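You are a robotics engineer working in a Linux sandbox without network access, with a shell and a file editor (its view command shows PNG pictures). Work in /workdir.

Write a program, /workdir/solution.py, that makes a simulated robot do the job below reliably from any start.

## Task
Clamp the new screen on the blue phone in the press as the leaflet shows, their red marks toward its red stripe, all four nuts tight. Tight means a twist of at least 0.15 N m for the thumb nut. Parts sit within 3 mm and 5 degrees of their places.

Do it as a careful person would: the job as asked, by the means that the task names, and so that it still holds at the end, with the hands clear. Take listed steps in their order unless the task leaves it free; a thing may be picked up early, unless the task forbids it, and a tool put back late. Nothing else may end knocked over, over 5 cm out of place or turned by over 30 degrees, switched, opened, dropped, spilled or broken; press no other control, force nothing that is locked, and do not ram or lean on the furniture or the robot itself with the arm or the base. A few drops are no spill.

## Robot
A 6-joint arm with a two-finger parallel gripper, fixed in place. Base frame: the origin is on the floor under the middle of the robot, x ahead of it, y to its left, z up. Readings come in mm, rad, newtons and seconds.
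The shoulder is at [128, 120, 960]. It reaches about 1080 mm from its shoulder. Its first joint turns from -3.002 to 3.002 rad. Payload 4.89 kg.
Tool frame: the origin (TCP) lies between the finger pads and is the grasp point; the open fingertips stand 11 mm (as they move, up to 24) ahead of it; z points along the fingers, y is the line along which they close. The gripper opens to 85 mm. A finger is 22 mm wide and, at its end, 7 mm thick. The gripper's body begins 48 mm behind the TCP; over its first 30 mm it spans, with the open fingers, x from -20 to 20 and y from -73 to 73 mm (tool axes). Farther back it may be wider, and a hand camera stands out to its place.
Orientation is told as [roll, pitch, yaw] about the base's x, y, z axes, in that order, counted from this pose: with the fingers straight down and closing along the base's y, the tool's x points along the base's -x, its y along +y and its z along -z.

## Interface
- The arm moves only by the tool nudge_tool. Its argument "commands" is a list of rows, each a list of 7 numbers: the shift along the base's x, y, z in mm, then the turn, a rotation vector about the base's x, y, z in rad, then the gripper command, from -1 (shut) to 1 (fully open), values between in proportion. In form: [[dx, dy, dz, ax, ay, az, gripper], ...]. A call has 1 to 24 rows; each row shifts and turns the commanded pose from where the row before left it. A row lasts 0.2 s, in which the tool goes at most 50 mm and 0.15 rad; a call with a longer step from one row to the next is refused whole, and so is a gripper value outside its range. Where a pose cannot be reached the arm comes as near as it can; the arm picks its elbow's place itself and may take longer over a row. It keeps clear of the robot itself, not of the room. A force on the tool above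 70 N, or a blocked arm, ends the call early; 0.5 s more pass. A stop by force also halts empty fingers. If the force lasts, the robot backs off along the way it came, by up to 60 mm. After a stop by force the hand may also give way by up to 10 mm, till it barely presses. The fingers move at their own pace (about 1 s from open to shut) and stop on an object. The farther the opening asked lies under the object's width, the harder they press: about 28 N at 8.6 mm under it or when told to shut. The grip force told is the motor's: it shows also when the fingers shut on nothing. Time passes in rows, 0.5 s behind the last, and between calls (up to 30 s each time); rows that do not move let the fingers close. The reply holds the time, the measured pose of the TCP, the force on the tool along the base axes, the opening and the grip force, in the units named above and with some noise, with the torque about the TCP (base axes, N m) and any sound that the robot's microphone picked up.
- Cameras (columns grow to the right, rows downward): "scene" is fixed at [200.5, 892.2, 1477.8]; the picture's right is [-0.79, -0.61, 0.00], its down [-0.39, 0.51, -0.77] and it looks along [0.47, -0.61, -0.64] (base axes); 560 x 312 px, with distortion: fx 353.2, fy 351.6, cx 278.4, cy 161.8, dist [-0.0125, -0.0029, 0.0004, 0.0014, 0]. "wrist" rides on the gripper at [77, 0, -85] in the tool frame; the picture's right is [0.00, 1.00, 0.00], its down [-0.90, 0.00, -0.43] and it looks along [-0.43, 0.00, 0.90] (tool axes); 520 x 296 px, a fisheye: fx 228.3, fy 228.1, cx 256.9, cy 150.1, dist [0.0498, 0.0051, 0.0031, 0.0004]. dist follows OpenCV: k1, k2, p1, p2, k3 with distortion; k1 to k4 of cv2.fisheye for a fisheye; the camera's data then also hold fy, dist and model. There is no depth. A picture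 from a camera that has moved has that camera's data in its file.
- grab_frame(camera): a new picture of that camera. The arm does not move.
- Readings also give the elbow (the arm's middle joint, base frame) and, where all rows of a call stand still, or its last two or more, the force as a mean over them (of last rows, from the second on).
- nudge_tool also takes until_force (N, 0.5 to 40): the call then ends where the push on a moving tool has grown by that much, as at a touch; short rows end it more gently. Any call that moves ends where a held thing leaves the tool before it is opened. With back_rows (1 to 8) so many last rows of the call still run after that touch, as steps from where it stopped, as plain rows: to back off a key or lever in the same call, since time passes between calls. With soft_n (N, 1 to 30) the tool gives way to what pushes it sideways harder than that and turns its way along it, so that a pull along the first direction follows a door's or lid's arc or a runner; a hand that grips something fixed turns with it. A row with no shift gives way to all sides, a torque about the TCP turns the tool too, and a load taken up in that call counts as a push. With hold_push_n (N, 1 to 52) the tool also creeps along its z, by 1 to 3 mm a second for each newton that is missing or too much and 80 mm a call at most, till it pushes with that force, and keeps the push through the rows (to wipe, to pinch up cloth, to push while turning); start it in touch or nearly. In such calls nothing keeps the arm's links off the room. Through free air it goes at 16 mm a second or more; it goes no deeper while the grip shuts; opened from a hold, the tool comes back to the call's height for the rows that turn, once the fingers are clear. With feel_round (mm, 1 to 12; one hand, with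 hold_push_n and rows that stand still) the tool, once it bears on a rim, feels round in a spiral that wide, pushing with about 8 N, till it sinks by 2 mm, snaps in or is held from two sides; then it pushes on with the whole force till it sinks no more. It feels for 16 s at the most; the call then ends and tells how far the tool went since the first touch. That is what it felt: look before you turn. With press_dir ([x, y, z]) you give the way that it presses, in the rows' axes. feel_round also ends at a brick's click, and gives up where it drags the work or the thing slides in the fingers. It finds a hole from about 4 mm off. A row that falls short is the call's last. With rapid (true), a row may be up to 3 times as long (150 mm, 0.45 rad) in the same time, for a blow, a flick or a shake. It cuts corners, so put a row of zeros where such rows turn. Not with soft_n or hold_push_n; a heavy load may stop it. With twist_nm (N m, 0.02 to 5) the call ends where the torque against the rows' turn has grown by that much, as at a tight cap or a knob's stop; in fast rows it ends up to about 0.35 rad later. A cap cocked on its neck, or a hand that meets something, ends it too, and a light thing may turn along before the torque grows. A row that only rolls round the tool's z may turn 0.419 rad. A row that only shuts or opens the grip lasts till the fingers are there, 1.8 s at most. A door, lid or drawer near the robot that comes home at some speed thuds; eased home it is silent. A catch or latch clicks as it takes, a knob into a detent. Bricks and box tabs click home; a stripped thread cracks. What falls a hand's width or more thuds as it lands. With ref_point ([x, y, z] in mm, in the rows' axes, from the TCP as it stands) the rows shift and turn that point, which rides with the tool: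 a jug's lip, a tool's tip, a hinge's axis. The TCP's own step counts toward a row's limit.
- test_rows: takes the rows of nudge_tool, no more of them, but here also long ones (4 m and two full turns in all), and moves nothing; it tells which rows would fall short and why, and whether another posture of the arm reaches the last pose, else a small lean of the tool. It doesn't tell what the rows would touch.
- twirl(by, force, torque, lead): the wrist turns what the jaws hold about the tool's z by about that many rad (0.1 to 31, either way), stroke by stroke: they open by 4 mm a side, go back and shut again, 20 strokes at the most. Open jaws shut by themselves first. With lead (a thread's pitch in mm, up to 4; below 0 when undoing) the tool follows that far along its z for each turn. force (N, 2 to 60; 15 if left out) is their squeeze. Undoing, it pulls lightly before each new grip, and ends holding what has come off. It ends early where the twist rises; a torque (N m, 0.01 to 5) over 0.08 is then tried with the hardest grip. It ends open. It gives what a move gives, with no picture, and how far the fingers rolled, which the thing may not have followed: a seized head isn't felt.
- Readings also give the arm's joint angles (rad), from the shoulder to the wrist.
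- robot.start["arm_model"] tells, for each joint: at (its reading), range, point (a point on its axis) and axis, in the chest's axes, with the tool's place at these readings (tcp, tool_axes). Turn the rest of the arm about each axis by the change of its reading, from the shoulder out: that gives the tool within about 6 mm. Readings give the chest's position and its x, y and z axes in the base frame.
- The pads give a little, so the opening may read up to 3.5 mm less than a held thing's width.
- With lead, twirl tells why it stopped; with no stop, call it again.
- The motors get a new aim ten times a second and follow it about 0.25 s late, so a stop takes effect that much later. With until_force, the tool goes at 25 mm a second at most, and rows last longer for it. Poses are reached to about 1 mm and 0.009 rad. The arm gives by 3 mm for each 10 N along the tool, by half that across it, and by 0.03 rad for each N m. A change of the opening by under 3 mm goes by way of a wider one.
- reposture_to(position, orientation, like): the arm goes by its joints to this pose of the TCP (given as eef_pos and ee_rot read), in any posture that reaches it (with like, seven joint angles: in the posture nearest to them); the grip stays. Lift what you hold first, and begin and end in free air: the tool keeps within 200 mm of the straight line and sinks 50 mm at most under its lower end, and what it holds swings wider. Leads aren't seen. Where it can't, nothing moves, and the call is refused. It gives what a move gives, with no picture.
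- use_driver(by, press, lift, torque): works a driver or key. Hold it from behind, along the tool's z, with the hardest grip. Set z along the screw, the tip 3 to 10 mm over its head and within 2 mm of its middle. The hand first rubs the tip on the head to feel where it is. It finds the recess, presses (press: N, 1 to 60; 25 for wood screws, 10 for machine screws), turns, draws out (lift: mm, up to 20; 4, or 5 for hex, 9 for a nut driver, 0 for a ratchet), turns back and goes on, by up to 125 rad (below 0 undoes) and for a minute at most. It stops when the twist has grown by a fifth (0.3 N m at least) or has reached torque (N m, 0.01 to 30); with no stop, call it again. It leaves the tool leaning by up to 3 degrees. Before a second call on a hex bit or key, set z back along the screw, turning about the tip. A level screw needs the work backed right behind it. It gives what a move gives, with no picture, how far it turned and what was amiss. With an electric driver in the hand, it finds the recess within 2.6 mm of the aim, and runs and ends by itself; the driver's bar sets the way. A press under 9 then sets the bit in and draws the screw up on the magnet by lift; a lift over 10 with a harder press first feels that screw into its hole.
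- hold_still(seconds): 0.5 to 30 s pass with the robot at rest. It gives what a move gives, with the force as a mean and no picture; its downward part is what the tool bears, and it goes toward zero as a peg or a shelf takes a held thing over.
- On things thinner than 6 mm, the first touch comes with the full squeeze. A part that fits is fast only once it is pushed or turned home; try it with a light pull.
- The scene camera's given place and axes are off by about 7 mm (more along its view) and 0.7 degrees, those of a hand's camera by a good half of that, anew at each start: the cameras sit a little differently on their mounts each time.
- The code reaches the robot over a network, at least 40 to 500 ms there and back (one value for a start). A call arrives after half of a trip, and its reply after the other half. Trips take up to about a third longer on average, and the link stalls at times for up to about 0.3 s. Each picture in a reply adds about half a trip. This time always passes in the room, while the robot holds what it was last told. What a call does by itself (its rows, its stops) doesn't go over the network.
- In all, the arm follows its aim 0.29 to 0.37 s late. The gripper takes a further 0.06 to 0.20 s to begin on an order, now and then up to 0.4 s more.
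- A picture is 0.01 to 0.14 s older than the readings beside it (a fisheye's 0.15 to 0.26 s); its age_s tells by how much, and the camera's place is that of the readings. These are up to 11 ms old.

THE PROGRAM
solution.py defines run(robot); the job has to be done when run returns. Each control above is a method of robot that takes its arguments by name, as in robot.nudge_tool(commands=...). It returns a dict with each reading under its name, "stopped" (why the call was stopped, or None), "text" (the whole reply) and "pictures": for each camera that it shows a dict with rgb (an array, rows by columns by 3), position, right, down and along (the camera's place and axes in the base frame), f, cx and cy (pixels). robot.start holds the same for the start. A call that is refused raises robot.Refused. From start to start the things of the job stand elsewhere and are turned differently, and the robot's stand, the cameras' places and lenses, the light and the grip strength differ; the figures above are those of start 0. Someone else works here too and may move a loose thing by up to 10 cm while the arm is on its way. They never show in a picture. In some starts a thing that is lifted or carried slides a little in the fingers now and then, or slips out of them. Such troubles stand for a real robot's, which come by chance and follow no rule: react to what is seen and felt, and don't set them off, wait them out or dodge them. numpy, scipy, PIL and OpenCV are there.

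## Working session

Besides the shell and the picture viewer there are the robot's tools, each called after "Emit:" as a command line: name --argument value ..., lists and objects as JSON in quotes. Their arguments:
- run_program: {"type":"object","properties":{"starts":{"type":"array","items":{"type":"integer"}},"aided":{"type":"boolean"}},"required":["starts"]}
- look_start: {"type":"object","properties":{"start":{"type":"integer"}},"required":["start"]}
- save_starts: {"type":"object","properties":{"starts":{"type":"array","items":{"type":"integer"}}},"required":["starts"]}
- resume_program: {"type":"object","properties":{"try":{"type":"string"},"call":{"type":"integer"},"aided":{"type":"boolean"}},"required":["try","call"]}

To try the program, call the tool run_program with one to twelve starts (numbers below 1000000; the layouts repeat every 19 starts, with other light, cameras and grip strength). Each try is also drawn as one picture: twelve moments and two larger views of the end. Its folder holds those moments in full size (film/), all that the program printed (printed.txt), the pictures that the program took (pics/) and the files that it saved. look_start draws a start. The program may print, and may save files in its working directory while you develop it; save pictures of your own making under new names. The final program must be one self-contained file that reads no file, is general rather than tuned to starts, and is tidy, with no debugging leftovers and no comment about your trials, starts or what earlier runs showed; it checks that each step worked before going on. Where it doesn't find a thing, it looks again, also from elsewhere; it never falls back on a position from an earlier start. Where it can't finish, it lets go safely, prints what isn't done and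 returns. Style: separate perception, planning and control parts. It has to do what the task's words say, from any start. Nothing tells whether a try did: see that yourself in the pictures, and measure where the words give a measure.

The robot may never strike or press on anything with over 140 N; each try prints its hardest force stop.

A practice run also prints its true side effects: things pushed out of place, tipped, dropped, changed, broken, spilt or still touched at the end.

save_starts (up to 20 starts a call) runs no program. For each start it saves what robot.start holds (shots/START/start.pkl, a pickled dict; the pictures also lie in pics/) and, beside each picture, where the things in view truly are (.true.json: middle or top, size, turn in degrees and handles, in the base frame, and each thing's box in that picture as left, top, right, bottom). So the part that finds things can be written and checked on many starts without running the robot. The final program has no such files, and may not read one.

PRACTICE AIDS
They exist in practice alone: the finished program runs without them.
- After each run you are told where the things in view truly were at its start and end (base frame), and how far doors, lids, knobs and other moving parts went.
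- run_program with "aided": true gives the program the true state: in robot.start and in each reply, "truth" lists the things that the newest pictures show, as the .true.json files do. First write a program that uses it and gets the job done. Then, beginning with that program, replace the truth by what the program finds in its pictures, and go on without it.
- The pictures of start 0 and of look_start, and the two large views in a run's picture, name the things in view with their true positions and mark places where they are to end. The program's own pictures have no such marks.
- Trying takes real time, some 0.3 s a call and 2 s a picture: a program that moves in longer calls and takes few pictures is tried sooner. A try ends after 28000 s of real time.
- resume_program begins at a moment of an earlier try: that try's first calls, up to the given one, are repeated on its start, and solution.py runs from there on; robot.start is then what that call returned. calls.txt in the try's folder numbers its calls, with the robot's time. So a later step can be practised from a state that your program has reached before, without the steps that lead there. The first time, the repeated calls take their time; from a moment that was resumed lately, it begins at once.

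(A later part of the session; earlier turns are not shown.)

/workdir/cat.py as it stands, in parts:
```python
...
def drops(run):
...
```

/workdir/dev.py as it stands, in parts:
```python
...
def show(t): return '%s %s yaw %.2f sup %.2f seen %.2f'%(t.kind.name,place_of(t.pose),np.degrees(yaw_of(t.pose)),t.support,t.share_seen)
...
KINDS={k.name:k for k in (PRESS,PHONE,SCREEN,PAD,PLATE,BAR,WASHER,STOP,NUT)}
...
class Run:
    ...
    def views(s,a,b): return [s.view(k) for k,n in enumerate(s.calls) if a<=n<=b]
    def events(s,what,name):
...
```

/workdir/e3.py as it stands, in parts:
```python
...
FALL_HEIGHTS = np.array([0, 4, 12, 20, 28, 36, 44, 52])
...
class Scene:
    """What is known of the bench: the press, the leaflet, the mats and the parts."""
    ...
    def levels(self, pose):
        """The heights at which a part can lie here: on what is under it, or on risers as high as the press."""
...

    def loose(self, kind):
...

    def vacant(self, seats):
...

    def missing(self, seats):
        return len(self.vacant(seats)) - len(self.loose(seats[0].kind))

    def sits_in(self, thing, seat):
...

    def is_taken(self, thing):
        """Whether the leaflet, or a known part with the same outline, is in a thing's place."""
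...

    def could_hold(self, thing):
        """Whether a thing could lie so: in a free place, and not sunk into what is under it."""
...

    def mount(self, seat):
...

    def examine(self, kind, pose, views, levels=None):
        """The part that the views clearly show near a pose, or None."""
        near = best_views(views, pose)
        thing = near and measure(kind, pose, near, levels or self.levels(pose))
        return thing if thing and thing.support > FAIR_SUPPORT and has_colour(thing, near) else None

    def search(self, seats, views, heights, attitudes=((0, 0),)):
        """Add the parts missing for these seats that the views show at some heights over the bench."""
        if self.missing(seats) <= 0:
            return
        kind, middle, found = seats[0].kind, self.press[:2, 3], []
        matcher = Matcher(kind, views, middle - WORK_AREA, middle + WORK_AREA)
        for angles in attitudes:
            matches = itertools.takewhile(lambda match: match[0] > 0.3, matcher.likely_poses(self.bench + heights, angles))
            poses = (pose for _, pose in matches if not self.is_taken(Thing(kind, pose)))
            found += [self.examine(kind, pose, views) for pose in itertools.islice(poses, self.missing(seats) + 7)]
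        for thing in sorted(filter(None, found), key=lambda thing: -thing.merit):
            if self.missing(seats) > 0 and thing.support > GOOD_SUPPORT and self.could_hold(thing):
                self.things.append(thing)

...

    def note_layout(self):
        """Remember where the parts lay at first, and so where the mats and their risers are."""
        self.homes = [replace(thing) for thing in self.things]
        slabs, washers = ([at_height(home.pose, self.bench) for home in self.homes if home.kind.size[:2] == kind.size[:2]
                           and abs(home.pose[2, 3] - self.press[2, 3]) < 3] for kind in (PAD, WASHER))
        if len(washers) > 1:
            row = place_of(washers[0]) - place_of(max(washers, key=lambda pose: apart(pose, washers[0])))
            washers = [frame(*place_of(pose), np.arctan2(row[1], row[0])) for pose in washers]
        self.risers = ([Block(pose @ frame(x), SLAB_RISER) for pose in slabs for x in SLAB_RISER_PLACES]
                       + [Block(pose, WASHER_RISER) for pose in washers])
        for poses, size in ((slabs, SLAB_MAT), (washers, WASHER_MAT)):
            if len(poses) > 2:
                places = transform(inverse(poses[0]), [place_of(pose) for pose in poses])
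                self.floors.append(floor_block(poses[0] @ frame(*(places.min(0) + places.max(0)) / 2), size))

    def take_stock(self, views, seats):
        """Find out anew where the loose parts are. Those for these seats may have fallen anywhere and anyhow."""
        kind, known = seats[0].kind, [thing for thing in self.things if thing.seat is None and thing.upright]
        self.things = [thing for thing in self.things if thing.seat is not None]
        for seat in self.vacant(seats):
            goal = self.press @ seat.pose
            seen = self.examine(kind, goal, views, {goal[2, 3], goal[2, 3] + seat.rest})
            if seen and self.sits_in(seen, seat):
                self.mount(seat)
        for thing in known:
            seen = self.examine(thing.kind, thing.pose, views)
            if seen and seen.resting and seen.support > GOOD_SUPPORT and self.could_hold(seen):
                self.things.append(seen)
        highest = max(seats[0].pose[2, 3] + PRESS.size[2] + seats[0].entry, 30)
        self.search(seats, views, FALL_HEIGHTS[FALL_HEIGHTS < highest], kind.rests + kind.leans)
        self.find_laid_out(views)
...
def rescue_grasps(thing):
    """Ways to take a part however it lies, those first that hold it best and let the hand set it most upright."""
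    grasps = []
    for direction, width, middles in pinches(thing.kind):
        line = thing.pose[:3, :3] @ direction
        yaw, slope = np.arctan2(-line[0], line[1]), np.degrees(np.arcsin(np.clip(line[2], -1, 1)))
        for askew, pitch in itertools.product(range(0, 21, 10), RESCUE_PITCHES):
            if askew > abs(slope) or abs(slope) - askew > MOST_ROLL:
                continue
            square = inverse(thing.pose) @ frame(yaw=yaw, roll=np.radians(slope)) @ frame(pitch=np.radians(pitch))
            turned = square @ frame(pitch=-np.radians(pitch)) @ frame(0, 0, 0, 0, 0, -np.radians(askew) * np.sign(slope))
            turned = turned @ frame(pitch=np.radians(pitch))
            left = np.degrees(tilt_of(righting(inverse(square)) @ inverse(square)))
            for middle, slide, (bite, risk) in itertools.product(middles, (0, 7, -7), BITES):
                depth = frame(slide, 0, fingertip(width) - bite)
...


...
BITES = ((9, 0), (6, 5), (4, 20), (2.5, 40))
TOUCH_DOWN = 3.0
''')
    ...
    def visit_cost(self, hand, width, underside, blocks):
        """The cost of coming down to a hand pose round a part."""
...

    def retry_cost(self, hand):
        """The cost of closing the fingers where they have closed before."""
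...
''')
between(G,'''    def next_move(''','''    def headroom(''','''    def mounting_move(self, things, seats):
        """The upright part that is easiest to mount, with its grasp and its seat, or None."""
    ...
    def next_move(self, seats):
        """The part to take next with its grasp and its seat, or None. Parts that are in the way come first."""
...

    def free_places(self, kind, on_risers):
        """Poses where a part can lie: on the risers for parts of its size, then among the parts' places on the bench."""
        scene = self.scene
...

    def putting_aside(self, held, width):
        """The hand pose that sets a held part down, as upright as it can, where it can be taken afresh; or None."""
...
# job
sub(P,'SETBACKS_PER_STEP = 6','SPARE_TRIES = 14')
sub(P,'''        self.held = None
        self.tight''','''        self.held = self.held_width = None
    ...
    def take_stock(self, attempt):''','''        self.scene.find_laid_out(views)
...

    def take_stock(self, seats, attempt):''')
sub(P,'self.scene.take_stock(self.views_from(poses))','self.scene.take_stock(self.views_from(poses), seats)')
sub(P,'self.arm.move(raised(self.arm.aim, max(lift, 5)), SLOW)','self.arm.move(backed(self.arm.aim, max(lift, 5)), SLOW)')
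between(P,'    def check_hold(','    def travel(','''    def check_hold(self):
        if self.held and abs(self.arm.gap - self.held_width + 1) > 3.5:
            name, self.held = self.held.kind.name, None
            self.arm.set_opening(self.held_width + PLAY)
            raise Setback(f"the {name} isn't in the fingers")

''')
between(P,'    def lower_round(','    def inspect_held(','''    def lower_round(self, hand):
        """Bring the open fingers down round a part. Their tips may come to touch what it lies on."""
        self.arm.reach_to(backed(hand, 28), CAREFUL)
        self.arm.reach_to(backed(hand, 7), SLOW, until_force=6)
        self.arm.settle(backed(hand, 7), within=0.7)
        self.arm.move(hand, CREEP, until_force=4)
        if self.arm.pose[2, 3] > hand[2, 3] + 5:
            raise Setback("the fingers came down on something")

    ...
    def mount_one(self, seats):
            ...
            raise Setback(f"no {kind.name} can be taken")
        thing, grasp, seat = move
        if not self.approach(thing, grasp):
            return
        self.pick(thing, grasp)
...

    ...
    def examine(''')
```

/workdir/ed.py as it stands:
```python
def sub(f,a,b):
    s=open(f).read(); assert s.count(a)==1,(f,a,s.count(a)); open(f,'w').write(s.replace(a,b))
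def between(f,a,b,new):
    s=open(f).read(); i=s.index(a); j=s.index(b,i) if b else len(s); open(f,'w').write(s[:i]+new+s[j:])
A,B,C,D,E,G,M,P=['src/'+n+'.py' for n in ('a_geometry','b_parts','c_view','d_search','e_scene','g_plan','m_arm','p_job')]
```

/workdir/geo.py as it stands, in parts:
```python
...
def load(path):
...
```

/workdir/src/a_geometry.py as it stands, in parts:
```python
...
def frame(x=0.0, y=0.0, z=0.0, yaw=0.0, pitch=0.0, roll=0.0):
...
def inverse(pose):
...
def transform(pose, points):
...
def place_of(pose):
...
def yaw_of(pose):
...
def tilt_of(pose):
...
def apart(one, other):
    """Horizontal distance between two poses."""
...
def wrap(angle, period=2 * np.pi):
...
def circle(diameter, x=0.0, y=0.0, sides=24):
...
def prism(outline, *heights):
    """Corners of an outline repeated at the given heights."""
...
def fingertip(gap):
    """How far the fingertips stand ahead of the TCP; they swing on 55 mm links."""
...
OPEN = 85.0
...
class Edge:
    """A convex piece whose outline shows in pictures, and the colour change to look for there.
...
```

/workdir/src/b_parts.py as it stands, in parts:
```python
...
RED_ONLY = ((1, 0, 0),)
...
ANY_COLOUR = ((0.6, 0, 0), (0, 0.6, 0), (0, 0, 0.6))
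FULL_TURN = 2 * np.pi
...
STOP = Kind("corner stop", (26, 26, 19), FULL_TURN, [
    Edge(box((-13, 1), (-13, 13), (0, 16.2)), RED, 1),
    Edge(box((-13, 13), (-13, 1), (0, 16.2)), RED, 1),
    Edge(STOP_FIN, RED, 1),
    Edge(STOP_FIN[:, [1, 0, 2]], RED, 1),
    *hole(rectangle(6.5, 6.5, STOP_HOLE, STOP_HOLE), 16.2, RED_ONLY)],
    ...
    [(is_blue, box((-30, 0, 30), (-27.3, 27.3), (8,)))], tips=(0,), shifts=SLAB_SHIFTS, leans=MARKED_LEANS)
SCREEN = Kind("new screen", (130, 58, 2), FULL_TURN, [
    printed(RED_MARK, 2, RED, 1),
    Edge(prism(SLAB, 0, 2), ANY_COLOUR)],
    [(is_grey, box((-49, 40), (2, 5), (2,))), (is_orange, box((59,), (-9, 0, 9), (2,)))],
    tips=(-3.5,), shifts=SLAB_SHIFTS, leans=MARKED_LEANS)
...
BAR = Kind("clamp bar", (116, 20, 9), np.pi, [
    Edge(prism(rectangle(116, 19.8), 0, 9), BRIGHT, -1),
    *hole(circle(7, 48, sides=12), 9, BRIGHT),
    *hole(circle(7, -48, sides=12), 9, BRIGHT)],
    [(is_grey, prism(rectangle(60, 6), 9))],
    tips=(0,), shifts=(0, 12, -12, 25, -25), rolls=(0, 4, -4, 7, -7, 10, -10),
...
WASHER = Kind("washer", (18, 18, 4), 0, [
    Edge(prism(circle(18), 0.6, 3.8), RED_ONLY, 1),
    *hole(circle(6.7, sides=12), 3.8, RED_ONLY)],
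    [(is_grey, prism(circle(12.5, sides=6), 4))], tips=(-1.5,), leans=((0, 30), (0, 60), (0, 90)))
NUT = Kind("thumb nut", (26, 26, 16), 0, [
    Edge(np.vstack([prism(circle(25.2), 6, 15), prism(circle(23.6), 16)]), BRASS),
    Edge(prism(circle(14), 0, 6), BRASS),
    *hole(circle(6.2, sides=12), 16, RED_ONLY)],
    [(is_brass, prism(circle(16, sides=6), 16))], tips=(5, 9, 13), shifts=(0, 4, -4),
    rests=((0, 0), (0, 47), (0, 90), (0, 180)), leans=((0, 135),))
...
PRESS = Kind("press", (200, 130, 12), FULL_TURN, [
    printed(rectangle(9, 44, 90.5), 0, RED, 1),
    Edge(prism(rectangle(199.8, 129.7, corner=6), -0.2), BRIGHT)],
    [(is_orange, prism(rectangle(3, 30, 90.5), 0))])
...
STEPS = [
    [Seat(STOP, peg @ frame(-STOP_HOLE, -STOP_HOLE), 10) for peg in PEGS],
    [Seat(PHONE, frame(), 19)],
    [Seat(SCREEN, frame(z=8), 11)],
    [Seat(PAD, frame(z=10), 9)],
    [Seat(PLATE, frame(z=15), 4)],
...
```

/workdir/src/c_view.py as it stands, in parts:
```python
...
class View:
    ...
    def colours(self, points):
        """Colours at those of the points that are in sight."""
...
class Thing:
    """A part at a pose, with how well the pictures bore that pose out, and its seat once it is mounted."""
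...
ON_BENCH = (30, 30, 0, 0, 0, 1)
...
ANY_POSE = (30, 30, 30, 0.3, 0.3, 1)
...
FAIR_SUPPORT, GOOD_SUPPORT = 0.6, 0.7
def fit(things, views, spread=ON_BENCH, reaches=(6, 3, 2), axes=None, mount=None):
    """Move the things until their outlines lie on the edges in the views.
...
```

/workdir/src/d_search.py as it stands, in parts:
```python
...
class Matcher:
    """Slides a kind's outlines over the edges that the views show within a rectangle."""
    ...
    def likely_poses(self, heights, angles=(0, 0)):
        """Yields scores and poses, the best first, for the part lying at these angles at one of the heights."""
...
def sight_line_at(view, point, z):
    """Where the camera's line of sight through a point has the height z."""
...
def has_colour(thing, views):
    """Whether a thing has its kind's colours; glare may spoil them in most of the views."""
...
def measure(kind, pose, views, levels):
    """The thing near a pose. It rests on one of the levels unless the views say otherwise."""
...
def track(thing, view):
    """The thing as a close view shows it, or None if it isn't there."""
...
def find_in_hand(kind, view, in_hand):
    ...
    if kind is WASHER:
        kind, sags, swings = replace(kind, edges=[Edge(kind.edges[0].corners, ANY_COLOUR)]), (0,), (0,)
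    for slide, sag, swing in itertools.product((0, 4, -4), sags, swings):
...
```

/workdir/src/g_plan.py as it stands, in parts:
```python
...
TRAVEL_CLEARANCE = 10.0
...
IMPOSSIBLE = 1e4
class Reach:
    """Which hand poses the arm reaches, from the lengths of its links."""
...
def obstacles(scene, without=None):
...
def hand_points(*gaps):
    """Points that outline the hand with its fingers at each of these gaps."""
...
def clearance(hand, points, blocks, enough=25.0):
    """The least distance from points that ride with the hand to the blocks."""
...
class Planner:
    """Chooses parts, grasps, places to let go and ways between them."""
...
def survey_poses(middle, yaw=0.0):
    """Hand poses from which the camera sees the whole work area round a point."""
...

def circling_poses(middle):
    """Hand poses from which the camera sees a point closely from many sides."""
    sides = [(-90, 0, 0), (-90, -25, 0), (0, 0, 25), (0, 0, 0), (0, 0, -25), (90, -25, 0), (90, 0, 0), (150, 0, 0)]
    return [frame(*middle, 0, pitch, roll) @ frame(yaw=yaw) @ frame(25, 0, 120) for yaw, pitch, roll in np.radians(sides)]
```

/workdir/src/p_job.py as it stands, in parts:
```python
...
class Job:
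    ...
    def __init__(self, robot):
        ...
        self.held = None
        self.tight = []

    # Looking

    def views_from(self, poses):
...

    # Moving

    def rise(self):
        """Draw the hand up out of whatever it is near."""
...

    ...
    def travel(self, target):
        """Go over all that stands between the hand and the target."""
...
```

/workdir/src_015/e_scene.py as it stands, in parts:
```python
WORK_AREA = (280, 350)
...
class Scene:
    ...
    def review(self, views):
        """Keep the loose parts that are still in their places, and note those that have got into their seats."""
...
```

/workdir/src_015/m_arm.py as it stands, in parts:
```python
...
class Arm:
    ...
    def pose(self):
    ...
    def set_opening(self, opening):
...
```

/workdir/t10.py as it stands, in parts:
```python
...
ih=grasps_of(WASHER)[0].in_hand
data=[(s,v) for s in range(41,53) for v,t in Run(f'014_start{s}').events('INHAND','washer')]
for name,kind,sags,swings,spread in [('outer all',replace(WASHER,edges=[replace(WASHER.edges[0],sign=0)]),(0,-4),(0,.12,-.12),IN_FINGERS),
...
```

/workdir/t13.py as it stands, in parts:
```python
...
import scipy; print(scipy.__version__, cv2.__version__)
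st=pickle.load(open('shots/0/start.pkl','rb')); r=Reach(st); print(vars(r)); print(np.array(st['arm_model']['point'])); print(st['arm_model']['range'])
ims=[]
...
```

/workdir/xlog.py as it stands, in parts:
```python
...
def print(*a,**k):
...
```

View /workdir/v/a.png

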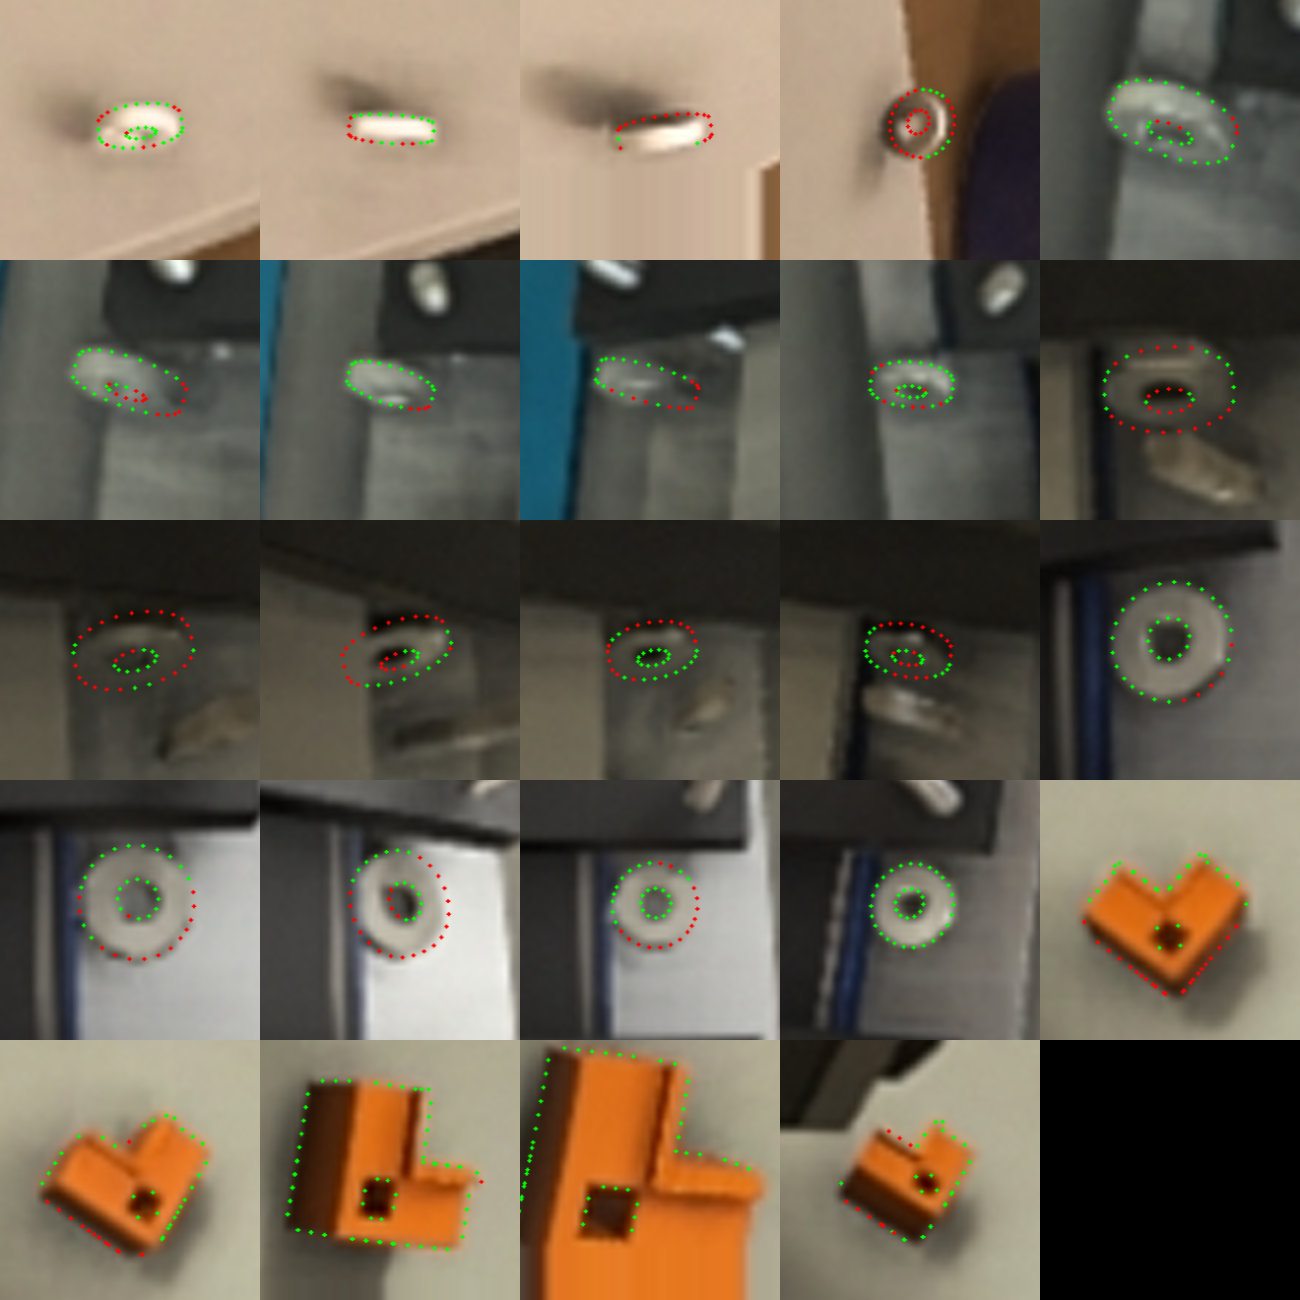

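```bash
cd /workdir && python3 e3.py && python3 - <<'E'
from ed import *
between(D,'def measure(','def track(','''def measure(kind, pose, views, levels):
    """The thing near a pose. It rests on one of the levels unless the views say otherwise."""
    free = Thing(kind, pose, resting=False)
    fit([free], views, ANY_POSE, (8, 5, 3, 2))
    options = [free]
    for start, attitude, z in itertools.product((free.pose, pose), map(kind.lying, kind.rests), levels):
        under = start @ inverse(attitude)
        if abs(z - under[2, 3]) < 9 and tilt_of(under) < 0.3:
            thing = Thing(kind, frame(*sight_line_at(views[0], place_of(under), z), yaw_of(under)) @ attitude)
            fit([thing], views, ON_BENCH, (4, 2), axes=np.eye(4))
            if start is free.pose and abs(z - under[2, 3]) < 2 and tilt_of(under) < 0.035:
                return thing
            options.append(thing)
    return max(options, key=lambda thing: thing.merit)


''')
E
cat > t16.py <<'E'
# whole-area search for each dropped part
from cat import *
import time,os
def stock(R,i):
    out=[]
    for l in R.lines[i+1:i+26]:
        m=re.match(r'   ([a-z ,]+) \[(.*?)\] rpy \[(.*?)\] sup ([\d.]+)',l)
        if not m: break
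        p=np.array(m[2].split(),float); e=np.radians(np.array(m[3].split(),float)); t=Thing(KINDS[m[1]],frame(*p,e[2],e[1],e[0]))
        if 'SEATED' in l: t.seat=min((s for S in STEPS for s in S if s.kind is t.kind),key=lambda s:apart(R.press@s.pose,t.pose))
        out.append(t)
    return out
def case(d):
    R=d['R']; idx=[];n=0
    for i,l in enumerate(R.lines):
        if m:=re.match(r'   #(\d+)',l): n=int(m[1])
        if l.startswith('STOCK'): idx.append((n,i))
    sc=Scene(R.press,R.leaflet); sc.things=stock(R,idx[0][1]); sc.note_layout()
    kind=KINDS[d['name']]; Pt=np.array(d['true']['centre'])
    sc.things=[t for t in stock(R,next(i for n,i in idx if n==d['b'])) if not(t.kind is kind and np.linalg.norm(place_of(t.middle)-Pt)<(14 if kind.size[0]<50 else 30))]
    seats=next(S for S in STEPS if S[0].kind is kind)
    return sc,seats,R.views(d['n']+3,d['b'])[-11:],Pt
D=[d for r in sorted(glob.glob('runs/015_*')) for d in drops(r.split('/')[1])]
def pick(a):
    name,idx=a.split(':'); L0=[x for x in D if name in x['name']]
    return [(name,i,L0[i]) for i in (map(int,idx.split(',')) if idx else range(len(L0))) if L0[i]['true']]
if __name__=='__main__':
  if os.environ.get('WS'): WASHER.edges[0]=Edge(WASHER.edges[0].corners,ANY_COLOUR if os.environ['WS']=='1' else RED_ONLY)
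  if os.environ.get('WH'): WASHER.edges[1].sign=WASHER.edges[2].sign=0
  for a in sys.argv[1:]:
    for name,i,d in pick(a):
        sc,seats,V,Pt=case(d); kind=seats[0].kind; t0=time.time(); found=[]
        ex=sc.examine
        def ex2(*a):
            r=ex(*a)
            if r and sc.could_hold(r): found.append(r)
            return r
        sc.examine=ex2; miss=sc.missing(seats); FAIR_SUPPORT=.5; GOOD_SUPPORT=2
        sc.missing=lambda s:1
        highest = max(seats[0].pose[2, 3] + PRESS.size[2] + seats[0].entry, 30)
        sc.search(seats,V,FALL_HEIGHTS[FALL_HEIGHTS<highest],kind.rests+kind.leans)
        found.sort(key=lambda t:-t.merit); found=[t for k,t in enumerate(found) if not any(apart(t.middle,u.middle)<9 for u in found[:k])]
        print(name,i,'t%d z%d m%d:'%(d['true']['tilt'],Pt[2]-740,miss),' | '.join('%.2f%s t%.0f d%.0f'%(t.support,'r'*t.resting,np.degrees(tilt_of(t.pose)),np.linalg.norm(place_of(t.middle)-Pt)) for t in found[:3]),'%.0fs'%(time.time()-t0),flush=True)
E
export OMP_NUM_THREADS=1 OPENBLAS_NUM_THREADS=1; (python3 t16.py washer:0,1,5,15,19,23,11 > o1.txt 2>&1 & WS=1 python3 t16.py washer:0,1,5,15,19,23,11 > o2.txt 2>&1; wait); cat o1.txt o2.txt
```

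```text
washer 0 t0 z14 m1: 0.83 t29 d2 | 0.75 t49 d394 | 0.62 t94 d385 67s
washer 1 t180 z22 m2: 0.79 t11 d45 69s
washer 5 t90 z8 m1: 0.91 t100 d675 | 0.63 t144 d628 68s
washer 15 t90 z20 m1: 0.92 t119 d284 | 0.70 t49 d296 | 0.65 t121 d269 64s
washer 19 t71 z21 m1: 0.66 t60 d396 66s
washer 23 t0 z44 m1: 0.91 t79 d334 | 0.80 t10 d1 69s
washer 11 t54 z12 m1: 1.00 t51 d1 | 0.91 t80 d496 | 0.70 t63 d466 71s
washer 0 t0 z14 m1: 0.83r t0 d1 | 0.80 t118 d376 | 0.68 t81 d436 73s
washer 1 t180 z22 m2: 0.88r t0 d45 | 0.84 t57 d348 | 0.73 t90 d326 73s
washer 5 t90 z8 m1: 0.80 t67 d627 | 0.75 t108 d635 73s
washer 15 t90 z20 m1: 0.92 t130 d322 | 0.80 t64 d277 | 0.74 t123 d435 71s
washer 19 t71 z21 m1: 0.82 t102 d450 | 0.82 t117 d379 | 0.79 t71 d395 72s
washer 23 t0 z44 m1: 0.82 t11 d1 | 0.77 t107 d291 | 0.68 t155 d361 78s
washer 11 t54 z12 m1: 1.00 t51 d1 | 1.00 t110 d533 | 1.00 t78 d512 73s
```

```bash
cd /workdir && python3 - <<'E'
from cat import *
D=[d for r in sorted(glob.glob('runs/015_*')) for d in drops(r.split('/')[1])]
np.set_printoptions(precision=0,suppress=True)
for name in ('stop','phone','screen','pad','plate','bar','washer','nut'):
    print(name,[int(np.linalg.norm(np.subtract(d['true']['centre'],d['at'])[:2])) for d in D if name in d['name'] and d['true']])
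E
grep -n "nut" runs/015_start60/log.txt | grep -i "drop\|>>>" | head -20
```

```text
stop [52, 24, 5, 38, 16, 14, 3, 0, 5, 92, 30, 68, 22, 1, 13, 17, 27, 12, 0, 0, 18, 32, 18, 0, 2, 4, 23, 12, 20, 15, 4, 1]
phone [0, 14, 22, 20, 3, 0, 0, 0, 20, 21]
screen [28, 20, 50, 11, 5, 9, 10, 1, 14]
pad [45, 18, 4, 1, 1, 15, 27]
plate [6, 73, 21, 30, 46, 1, 19, 15, 18, 17]
bar [77, 10, 16, 1, 1, 1, 15, 12, 0, 9, 10, 34, 24]
washer [27, 63, 2, 23, 34, 243, 10, 0, 18, 13, 1, 27, 34, 5, 19, 53, 22, 7, 1, 17, 12, 0, 47, 1, 2]
nut [50, 190, 236, 17, 1, 19, 96, 138, 61, 23, 0, 0, 89, 96, 49, 37, 66, 1, 9, 32, 116, 114, 13, 20, 22, 91]
1924:DROP thumb nut at [ -71.78 -118.33    9.28]
1927:>>> Looking again: the thumb nut isn't in the fingers
1988:DROP thumb nut at [ -59.62 -103.43   21.66]
1991:>>> Looking again: the thumb nut isn't in the fingers
2053:DROP thumb nut at [-38.01  14.43  51.56]
2056:>>> Looking again: the thumb nut isn't in the fingers
2117:DROP thumb nut at [-14.17 -81.62  52.46]
2120:>>> Looking again: the thumb nut isn't in the fingers
2213:>>> Looking again: the thumb nut isn't in the fingers
2272:>>> Looking again: the thumb nut isn't in the fingers
2335:>>> Looking again: the thumb nut isn't in the fingers
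2396:>>> Looking again: the thumb nut isn't in the fingers
2461:>>> Looking again: the thumb nut isn't in the fingers
2524:>>> Looking again: the thumb nut isn't in the fingers
2525:>>> GIVEUP a thumb nut couldn't be mounted
2574:>>> Not done: tightening a thumb nut, tightening a thumb nut, tightening a thumb nut, tightening a thumb nut
```

```bash
cd /workdir && cat > t17.py <<'E'
from dev import *
res={}
orig=WASHER.edges[0]
for s in range(41,53):
    R=Run(f'014_start{s}')
    for what in ('TRACK','VERIFY'):
        for v,t in R.events(what,'washer'):
            if what=='VERIFY': t.pose=R.press@min(STEPS[6],key=lambda q:apart(R.press@q.pose,t.pose)).pose
            ref=None
            for nm,e in (('signed',orig),('any',Edge(orig.corners,ANY_COLOUR)),('red0',Edge(orig.corners,RED_ONLY))):
                WASHER.edges[0]=e; u=replace(t,pose=frame(.7,-.7)@t.pose); fit([u],[v],ON_BENCH,(6,3,2),axes=np.eye(4)); ref=ref or u
                res.setdefault((what,nm),[]).append((u.support,apart(u.pose,ref.pose),np.abs(place_of(u.pose)-place_of(t.pose)).max()))
    for v,t in R.events('VERIFY','new screen'): print(s,has_colour(t,[v]),np.median(v.colours(transform(t.pose,SCREEN.colours[1][1])),0),end='; ')
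print()
for k,a in res.items(): a=np.array(a); print(k,len(a),'sup min %.2f med %.2f'%(a[:,0].min(),np.median(a[:,0])),'diff max %.2f'%a[:,1].max(),'off max %.2f'%a[:,2].max())
E
python3 t17.py
```

```text
41 True [99.59 26.46 20.37]; 42 True [127.03  49.08  44.18]; 43 True [153.19  43.89  38.95]; 44 True [78.58 38.33 34.59]; 45 True [115.51  43.37  39.75]; 46 True [77.42 22.24 18.22]; 47 True [114.79  38.93  35.14]; 49 True [88.16 33.45 28.89]; 50 True [127.06  43.68  36.67]; 51 True [92.5  30.53 26.62]; 52 True [124.92  36.29  30.22]; 
('TRACK', 'signed') 46 sup min 0.82 med 0.93 diff max 0.00 off max 0.10
('TRACK', 'any') 46 sup min 0.82 med 0.92 diff max 0.19 off max 0.20
('TRACK', 'red0') 46 sup min 0.82 med 0.93 diff max 0.00 off max 0.10
('VERIFY', 'signed') 45 sup min 0.58 med 0.76 diff max 0.00 off max 2.61
('VERIFY', 'any') 45 sup min 0.58 med 0.79 diff max 0.81 off max 3.16
('VERIFY', 'red0') 45 sup min 0.58 med 0.79 diff max 1.42 off max 2.69
```

```bash
cd /workdir && cat > e4.py <<'E'
from ed import *
sub(B,'Edge(prism(circle(18), 0.6, 3.8), RED_ONLY, 1)','Edge(prism(circle(18), 0.6, 3.8), ANY_COLOUR)')
sub(D,'replace(kind, edges=[Edge(kind.edges[0].corners, ANY_COLOUR)])','replace(kind, edges=kind.edges[:1])')
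between(E,'    def search(','    def note_layout(','''    def candidates(self, seats, views, area, heights, attitudes):
        """The things that may be one more part for these seats, the likeliest first.

        They are looked for within the area's corners, at these heights over the bench and in these attitudes.
        """
        if not self.lacks(seats):
            return []
        kind, found = seats[0].kind, []
        matcher = Matcher(kind, views, *np.clip(area, self.press[:2, 3] - WORK_AREA, self.press[:2, 3] + WORK_AREA))
        for angles in attitudes:
            matches = itertools.takewhile(lambda match: match[0] > 0.25, matcher.likely_poses(self.bench + heights, angles))
            poses = (pose for _, pose in matches if not self.is_taken(Thing(kind, pose)))
            found += [self.examine(kind, pose, views) for pose in itertools.islice(poses, len(seats) + 8)]
        found = sorted((thing for thing in found if thing and self.could_hold(thing)), key=lambda thing: -thing.merit)
        return [thing for index, thing in enumerate(found)
                if all(apart(thing.middle, other.middle) > kind.size[1] / 2 for other in found[:index])]

    def add(self, things, seats):
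        for thing in things:
            if self.lacks(seats) and thing.support > GOOD_SUPPORT and self.could_hold(thing):
                self.things.append(thing)

    def fallen(self, seats, views, places, margin):
        """Candidates for a part that may have fallen anyhow within a margin round some places."""
        kind, places = seats[0].kind, np.array(places)[:, :2]
        highest = max(PRESS.size[2] + seats[0].pose[2, 3] + seats[0].entry, 30)
        return self.candidates(seats, views, (places.min(0) - margin, places.max(0) + margin),
                               FALL_HEIGHTS[FALL_HEIGHTS < highest], kind.rests + kind.leans)

    def find_laid_out(self, views):
        """Find the parts that lie level on the bench or on risers."""
        for seats in STEPS:
            usual_first = (0, PRESS.size[2]) if seats[0].kind in (STOP, BAR, NUT) else (PRESS.size[2], 0)
            for height in usual_first:
                things = self.candidates(seats, views, ([-np.inf], [np.inf]), np.array([height]), [(0, 0)])
                self.add([thing for thing in things if thing.upright], seats)

''')
between(E,'    def take_stock(',None,'''    def review(self, views, seats):
        """Note the parts that have got into these seats, and keep those loose ones that still rest in their places."""
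        known = [thing for thing in self.things if thing.seat is None and thing.upright]
        self.things = [thing for thing in self.things if thing.seat is not None]
        for seat in self.vacant(seats):
            goal = self.press @ seat.pose
            seen = self.examine(seat.kind, goal, views, {goal[2, 3], goal[2, 3] + seat.rest})
            if seen and self.sits_in(seen, seat):
                self.mount(seat)
        for thing in known:
            seen = self.examine(thing.kind, thing.pose, views)
            if seen and seen.upright and seen.support > GOOD_SUPPORT and self.could_hold(seen):
                self.things.append(seen)
''')
sub(E,'''    def missing(self, seats):
        return len(self.vacant(seats)) - len(self.loose(seats[0].kind))
''','''    def lacks(self, seats):
        """Whether fewer loose parts are known than these seats still need."""
        return len(self.loose(seats[0].kind)) < len(self.vacant(seats))
''')
sub(G,'''def circling_poses(middle):''','''def circling_poses(middle, distance=120):''')
sub(G,'frame(25, 0, 120) for yaw','frame(25, 0, distance) for yaw')
sub(G,'''    def headroom(''','''    def close_poses(self, thing):
        """Hand poses for a close look at a thing."""
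        blocks = obstacles(self.scene)
        poses = map(self.reach.pulled_in, circling_poses(place_of(thing.middle), 90)[::2])
        return [pose for pose in poses if clearance(pose, hand_points(OPEN), blocks) > TRAVEL_CLEARANCE]

    def headroom(''')
between(P,'    def take_stock(','    # Moving','''    def take_stock(self, seats, attempt):
        """Look over the bench again, from other sides at each attempt, and closely at what may be a fallen part."""
        scene, middle = self.scene, place_of(self.scene.press)
        self.trail.append(place_of(self.arm.pose))
        self.rise()
        poses = survey_poses(middle, (0, -1.2, 1.2)[attempt % 3]) + circling_poses(middle)[2:5]
        self.travel(poses[3])
        self.arm.set_opening(OPEN)
        views = self.views_from(poses)
        scene.review(views, seats)
        for margin in FALL_MARGINS:
            for suspect in scene.fallen(seats, views, self.trail, margin)[:3]:
                if scene.lacks(seats):
                    close = self.views_from(self.planner.close_poses(suspect))
                    scene.add(scene.fallen(seats, views + close, [place_of(suspect.middle)], 15), seats)
        scene.find_laid_out(views)

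''')
sub(P,'''        self.tight = []

''','''        self.trail, self.tight = [], []

''')
sub(P,'SPARE_TRIES = 14','SPARE_TRIES = 14\nFALL_MARGINS = (110, 600)')
sub(P,'''        thing, grasp, seat = move
''','''        thing, grasp, seat = move
        self.trail = [place_of(thing.pose)]
''')
E
python3 e4.py && cat > t16b.py <<'E'
from t16 import *
ST=pickle.load(open('shots/0/start.pkl','rb'))
def e3(p): return np.degrees(Rotation.from_matrix(p[:3,:3]).as_euler('xyz')).round().astype(int)
for a in sys.argv[1:]:
    for name,i,d in pick(a):
        sc,seats,V,Pt=case(d); kind=seats[0].kind; t0=time.time(); f=f'v/fall_{name}{i}.pkl'
        if os.environ.get('FRESH') or not os.path.exists(f):
            sc.lacks=lambda s:True
            found=sc.fallen(seats,V,[d['at']],110); pickle.dump([(t.pose,t.support,t.resting) for t in found],open(f,'wb'))
        found=[Thing(kind,p,s,resting=r) for p,s,r in pickle.load(open(f,'rb'))]
        s='%s %d t%d z%d: '%(name,i,d['true']['tilt'],Pt[2]-740)+' | '.join('%.2f%s t%.0f d%.0f'%(t.support,'r'*t.resting,np.degrees(tilt_of(t.pose)),np.linalg.norm(place_of(t.middle)-Pt)) for t in found[:3])+' %.0fs'%(time.time()-t0)
        th=next((t for t in found if np.linalg.norm(place_of(t.middle)-Pt)<6),None)
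        if th:
            t0=time.time(); sc.things=[t for t in sc.things if t.kind is not kind or t.seat]+[th]
            pl=Planner(sc,Reach(pickle.load(open('shots/%d/start.pkl'%(int(d['run'][-2:])%19),'rb')))); mv=pl.next_move(sc.vacant(seats) or seats)
            s+=' close%d'%len(pl.close_poses(th))
            if not mv: s+=' NOGRASP'
            else:
                g=mv[1]; s+=' %s w%d c%.0f hand%s'%('seat' if mv[2] else 'RESCUE',g.width,g.cost,e3(th.pose@g.hand))
                if not mv[2]:
                    sc.things.remove(th); h=pl.putting_aside(Thing(kind,g.in_hand),g.width)
                    s+=' NOPLACE' if h is None else ' aside%s left%.0f at%s'%(e3(h),np.degrees(tilt_of(h@g.in_hand)),place_of(inverse(sc.press)@h@g.in_hand).round().astype(int))
            s+=' %.0fs'%(time.time()-t0)
        print(s,flush=True)
E
export OMP_NUM_THREADS=1 OPENBLAS_NUM_THREADS=1; (timeout 570 python3 t16b.py stop:0,3,5,9,11,12,16,21,27 bar:1,4,6,7,11 > o1.txt 2>&1 & timeout 570 python3 t16b.py washer:0,1,4,5,8,11,12,15,17,19,20,23,24 phone:2,3,4,8,9 > o2.txt 2>&1; wait); cat o1.txt o2.txt
```

```text
stop 0 t165 z10: 0.80r t165 d1 50s close4 RESCUE w26 c106 hand[  0 -11 -90] aside[  0  54 -90] left100 at[-124 -120    4] 1s
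stop 3 t165 z22: 0.98 t16 d4 42s close4 RESCUE w26 c2 hand[  0   0 -85] aside[  0 -16   0] left0 at[-124 -110  -12] 1s
stop 5 t90 z10: 0.75r t90 d3 67s close4 RESCUE w19 c49 hand[  0  11 -77] aside[-45   0 134] left45 at[ -89 -120   -4] 3s
stop 9 t90 z13: 0.77r t90 d1 58s close4 RESCUE w26 c27 hand[   0  -11 -151] aside[ 0 54  0] left25 at[-118 -107   -7] 1s
stop 11 t177 z10: 0.94r t0 d3 56s close4 seat w26 c4 hand[ 0  0 86] 2s
stop 12 t90 z25: 0.88r t90 d1 41s close4 RESCUE w26 c27 hand[  0 -22  93] aside[  0  54 -90] left14 at[-150 -140   -9] 1s
stop 16 t165 z10: 0.91r t165 d0 65s close4 RESCUE w26 c93 hand[  0 -33  52] aside[  0  54 -90] left78 at[ -88 -183    1] 2s
stop 21 t90 z13: 0.80r t90 d1 67s close4 RESCUE w19 c42 hand[  0   0 -74] aside[-45   0   0] left45 at[-124 -104   -3] 1s
stop 27 t0 z9: 0.84r t165 d2 64s close4 RESCUE w26 c93 hand[  0 -33  74] aside[  0  54 -90] left78 at[-115 -135    1] 1s
bar 1 t12 z15: 0.83 t11 d0 | 0.72 t136 d146 | 0.65 t64 d115 34s close4 RESCUE w20 c21 hand[-4  0 50] aside[  0 -10   0] left0 at[-124 -110  -12] 3s
washer 0 t0 z14: 0.84r t0 d1 | 0.62 t88 d16 | 0.61 t70 d36 18s close4 NOGRASP 29s
washer 1 t180 z22: 0.88r t0 d45 19s
washer 4 t0 z39: 0.62r t0 d72 | 0.63 t70 d79 19s
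washer 5 t90 z8:  17s
washer 8 t0 z6: 0.95r t0 d1 | 0.79 t114 d114 19s close4 seat w18 c0 hand[ 0  0 90] 1s
washer 11 t54 z12: 1.00 t51 d1 18s close4 NOGRASP 58s
washer 12 t180 z6: 0.94r t0 d1 18s close4 seat w18 c31 hand[  0 -31  89] 2s
washer 15 t90 z20: 0.64 t95 d99 | 0.63 t22 d161 17s
washer 17 t49 z12: 0.98 t45 d0 17s close4 RESCUE w18 c50 hand[  2 -22 -90] aside[ 0 23 30] left0 at[  -4 -107   -1] 19s
washer 19 t71 z21: 0.89 t55 d155 | 0.64 t63 d70 | 0.63 t118 d77 17s
washer 20 t26 z10: 0.92 t29 d1 | 0.62 t84 d66 | 0.61 t75 d108 18s close4 RESCUE w18 c13 hand[ 2  0 78] aside[ 0 28  0] left0 at[   3 -120   -1] 6s
washer 23 t0 z44: 0.81 t11 d1 | 0.63 t122 d72 | 0.61 t89 d136 18s close4 NOGRASP 37s
washer 24 t0 z6: 0.94r t0 d1 | 0.79 t71 d81 16s close4 seat w18 c31 hand[ 0 31 90] 2s
phone 2 t5 z21: 1.00 t5 d1 57s close4 seat w58 c13 hand[ 0 -2 -4] 1s
phone 3 t51 z28: 0.97 t51 d1 51s close4 RESCUE w8 c51 hand[39  0  9] aside[ 45   0 -87] left45 at[ -83 -258   12] 15s
```

```bash
cd /workdir && cat > e5.py <<'E'
from ed import *
sub(D,'''    """The thing near a pose. It rests on one of the levels unless the views say otherwise."""''','''    """The thing near a pose. Unless the views say otherwise it rests on one of the levels, a function of its pose."""''')
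sub(D,'map(kind.lying, kind.rests), levels):','map(kind.lying, kind.rests), levels(free.middle)):')
sub(E,'levels or self.levels(pose))','levels or self.levels)')
sub(E,'views, {goal[2, 3], goal[2, 3] + seat.rest})','views, lambda _: {goal[2, 3], goal[2, 3] + seat.rest})')
between(G,'''        for askew, pitch in itertools.product(range(0, 21, 10)''','''            left = ''','''        rolls = {np.sign(slope) * max(abs(slope) - askew, 0) for askew in (0, 10, 20, 30)}
        for roll, pitch in itertools.product([roll for roll in rolls if abs(roll) <= MOST_ROLL], RESCUE_PITCHES):
            square, turned = (inverse(thing.pose) @ frame(yaw=yaw, roll=np.radians(angle)) @ frame(pitch=np.radians(pitch))
                              for angle in (slope, roll))
            askew = abs(slope - roll)
''')
sub(G,'TOUCH_DOWN = 3.0','TOUCH_DOWN = 4.0')
sub(G,'''    def free_places(''','''    def dragging(self, thing):
        """The hand poses between which shut fingers, pressed on a part, draw it into the open; or None."""
        body = transform(thing.pose, thing.kind.body)
        top = (*place_of(thing.middle)[:2], body[:, 2].max())
        blocks = above(obstacles(self.scene, without=thing), body[:, 2].min() + 1)
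        turns, best, best_room = np.arange(12) * FULL_TURN / 12, None, -np.inf
        for way in (DRAG * frame(yaw=turn)[:3, 0] for turn in turns):
            rooms = [clearance(frame(*share * way), body, blocks) for share in (0, 0.3, 0.6, 1)]
            hands = (frame(*top, yaw, pitch) @ frame(slide, 0, fingertip(0) + 11 * abs(np.sin(pitch)))
                     for pitch in np.radians([0, 22, -22]) for slide in (0, 7, -7) for yaw in sorted(wrap(turns), key=abs))
            room = sum(rooms) - self.retry_cost(frame(*top + way)) - 0.2 * apart(frame(*top + way), self.scene.press)
            if room > best_room and min(rooms[1:]) > min(rooms[0], 0) - 1:
                hand = next((hand for hand in hands if all(
                    self.visit_cost(frame(*share * way) @ hand, 0, -np.inf, blocks) < IMPOSSIBLE for share in (0, 0.5, 1))), None)
                if hand is not None:
                    best, best_room = (hand, frame(*way) @ hand), room
        return best

    def free_places(''')
sub(G,'TOUCH_DOWN = 4.0','TOUCH_DOWN = 4.0\nDRAG = 30.0')
E
python3 e5.py && cat > t15.py <<'E'
from t16 import *
name,i,d=pick('washer:4')[0]; sc,seats,V,Pt=case(d); print(Pt-place_of(sc.press))
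for t in sc.things: print(show(t),t.seat is not None)
t=sc.examine(WASHER,frame(*Pt-[0,0,2]),V); print(t and (show(t),sc.is_taken(t),sc.could_hold(t)))
M=Matcher(WASHER,V,d['at'][:2]-110,d['at'][:2]+110)
for s,p in itertools.islice(M.likely_poses(sc.bench+FALL_HEIGHTS),14): print('%.2f'%s,place_of(p)-Pt)
E
python3 t15.py
```

```text
[-24.34 -25.71  26.98]
corner stop [834.76 324.35 752.02] yaw 90.04 sup 0.00 seen 0.00 True
corner stop [701.96 324.27 752.02] yaw 0.04 sup 0.00 seen 0.00 True
corner stop [834.72 385.15 752.02] yaw -179.96 sup 0.00 seen 0.00 True
corner stop [701.92 385.07 752.02] yaw -89.96 sup 0.00 seen 0.00 True
blue phone [768.34 354.71 752.02] yaw 0.04 sup 0.00 seen 0.00 True
new screen [768.34 354.71 760.02] yaw 0.04 sup 0.00 seen 0.00 True
rubber pad [768.34 354.71 762.02] yaw 0.04 sup 0.00 seen 0.00 True
pressure plate [768.34 354.71 767.02] yaw 0.04 sup 0.00 seen 0.00 True
clamp bar [738.34 354.69 775.02] yaw 90.04 sup 0.00 seen 0.00 True
clamp bar [798.34 354.73 775.02] yaw 90.04 sup 0.00 seen 0.00 True
washer [774.68 202.18 752.02] yaw 3.90 sup 0.00 seen 0.00 False
washer [776.31 156.34 752.02] yaw 3.34 sup 0.00 seen 0.00 False
thumb nut [594.07  64.19 740.02] yaw -0.20 sup 0.00 seen 0.00 False
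thumb nut [613.38 168.06 740.02] yaw 0.41 sup 0.00 seen 0.00 False
thumb nut [626.61 246.49 740.02] yaw -0.05 sup 0.00 seen 0.00 False
thumb nut [632.98 352.18 740.02] yaw 0.11 sup 0.00 seen 0.00 False
new screen [698.38 536.22 749.84] yaw 1.93 sup 0.00 seen 0.00 False
washer [738.56 402.42 777.12] yaw -0.16 sup 0.00 seen 0.00 False
('washer [744.14 328.44 777.8 ] yaw 0.10 sup 0.97 seen 1.00', False, False)
0.95 [ 0.08 -1.03 -2.98]
0.79 [-4.92 72.72 -2.98]
0.60 [-109.92   22.72  -26.98]
0.38 [-47.42 -12.28 -18.98]
0.36 [ 95.08 -11.03 -10.98]
0.35 [ 85.08   0.22 -18.98]
0.35 [-93.67  35.22  13.02]
0.33 [ 93.83  61.47 -10.98]
0.33 [-66.17  11.47 -26.98]
0.33 [-36.17   0.22 -18.98]
0.31 [-67.42  81.47 -34.98]
0.27 [-66.17  33.97 -26.98]
0.27 [-64.92 -27.28 -34.98]
0.27 [ 53.83 -59.78 -18.98]
```

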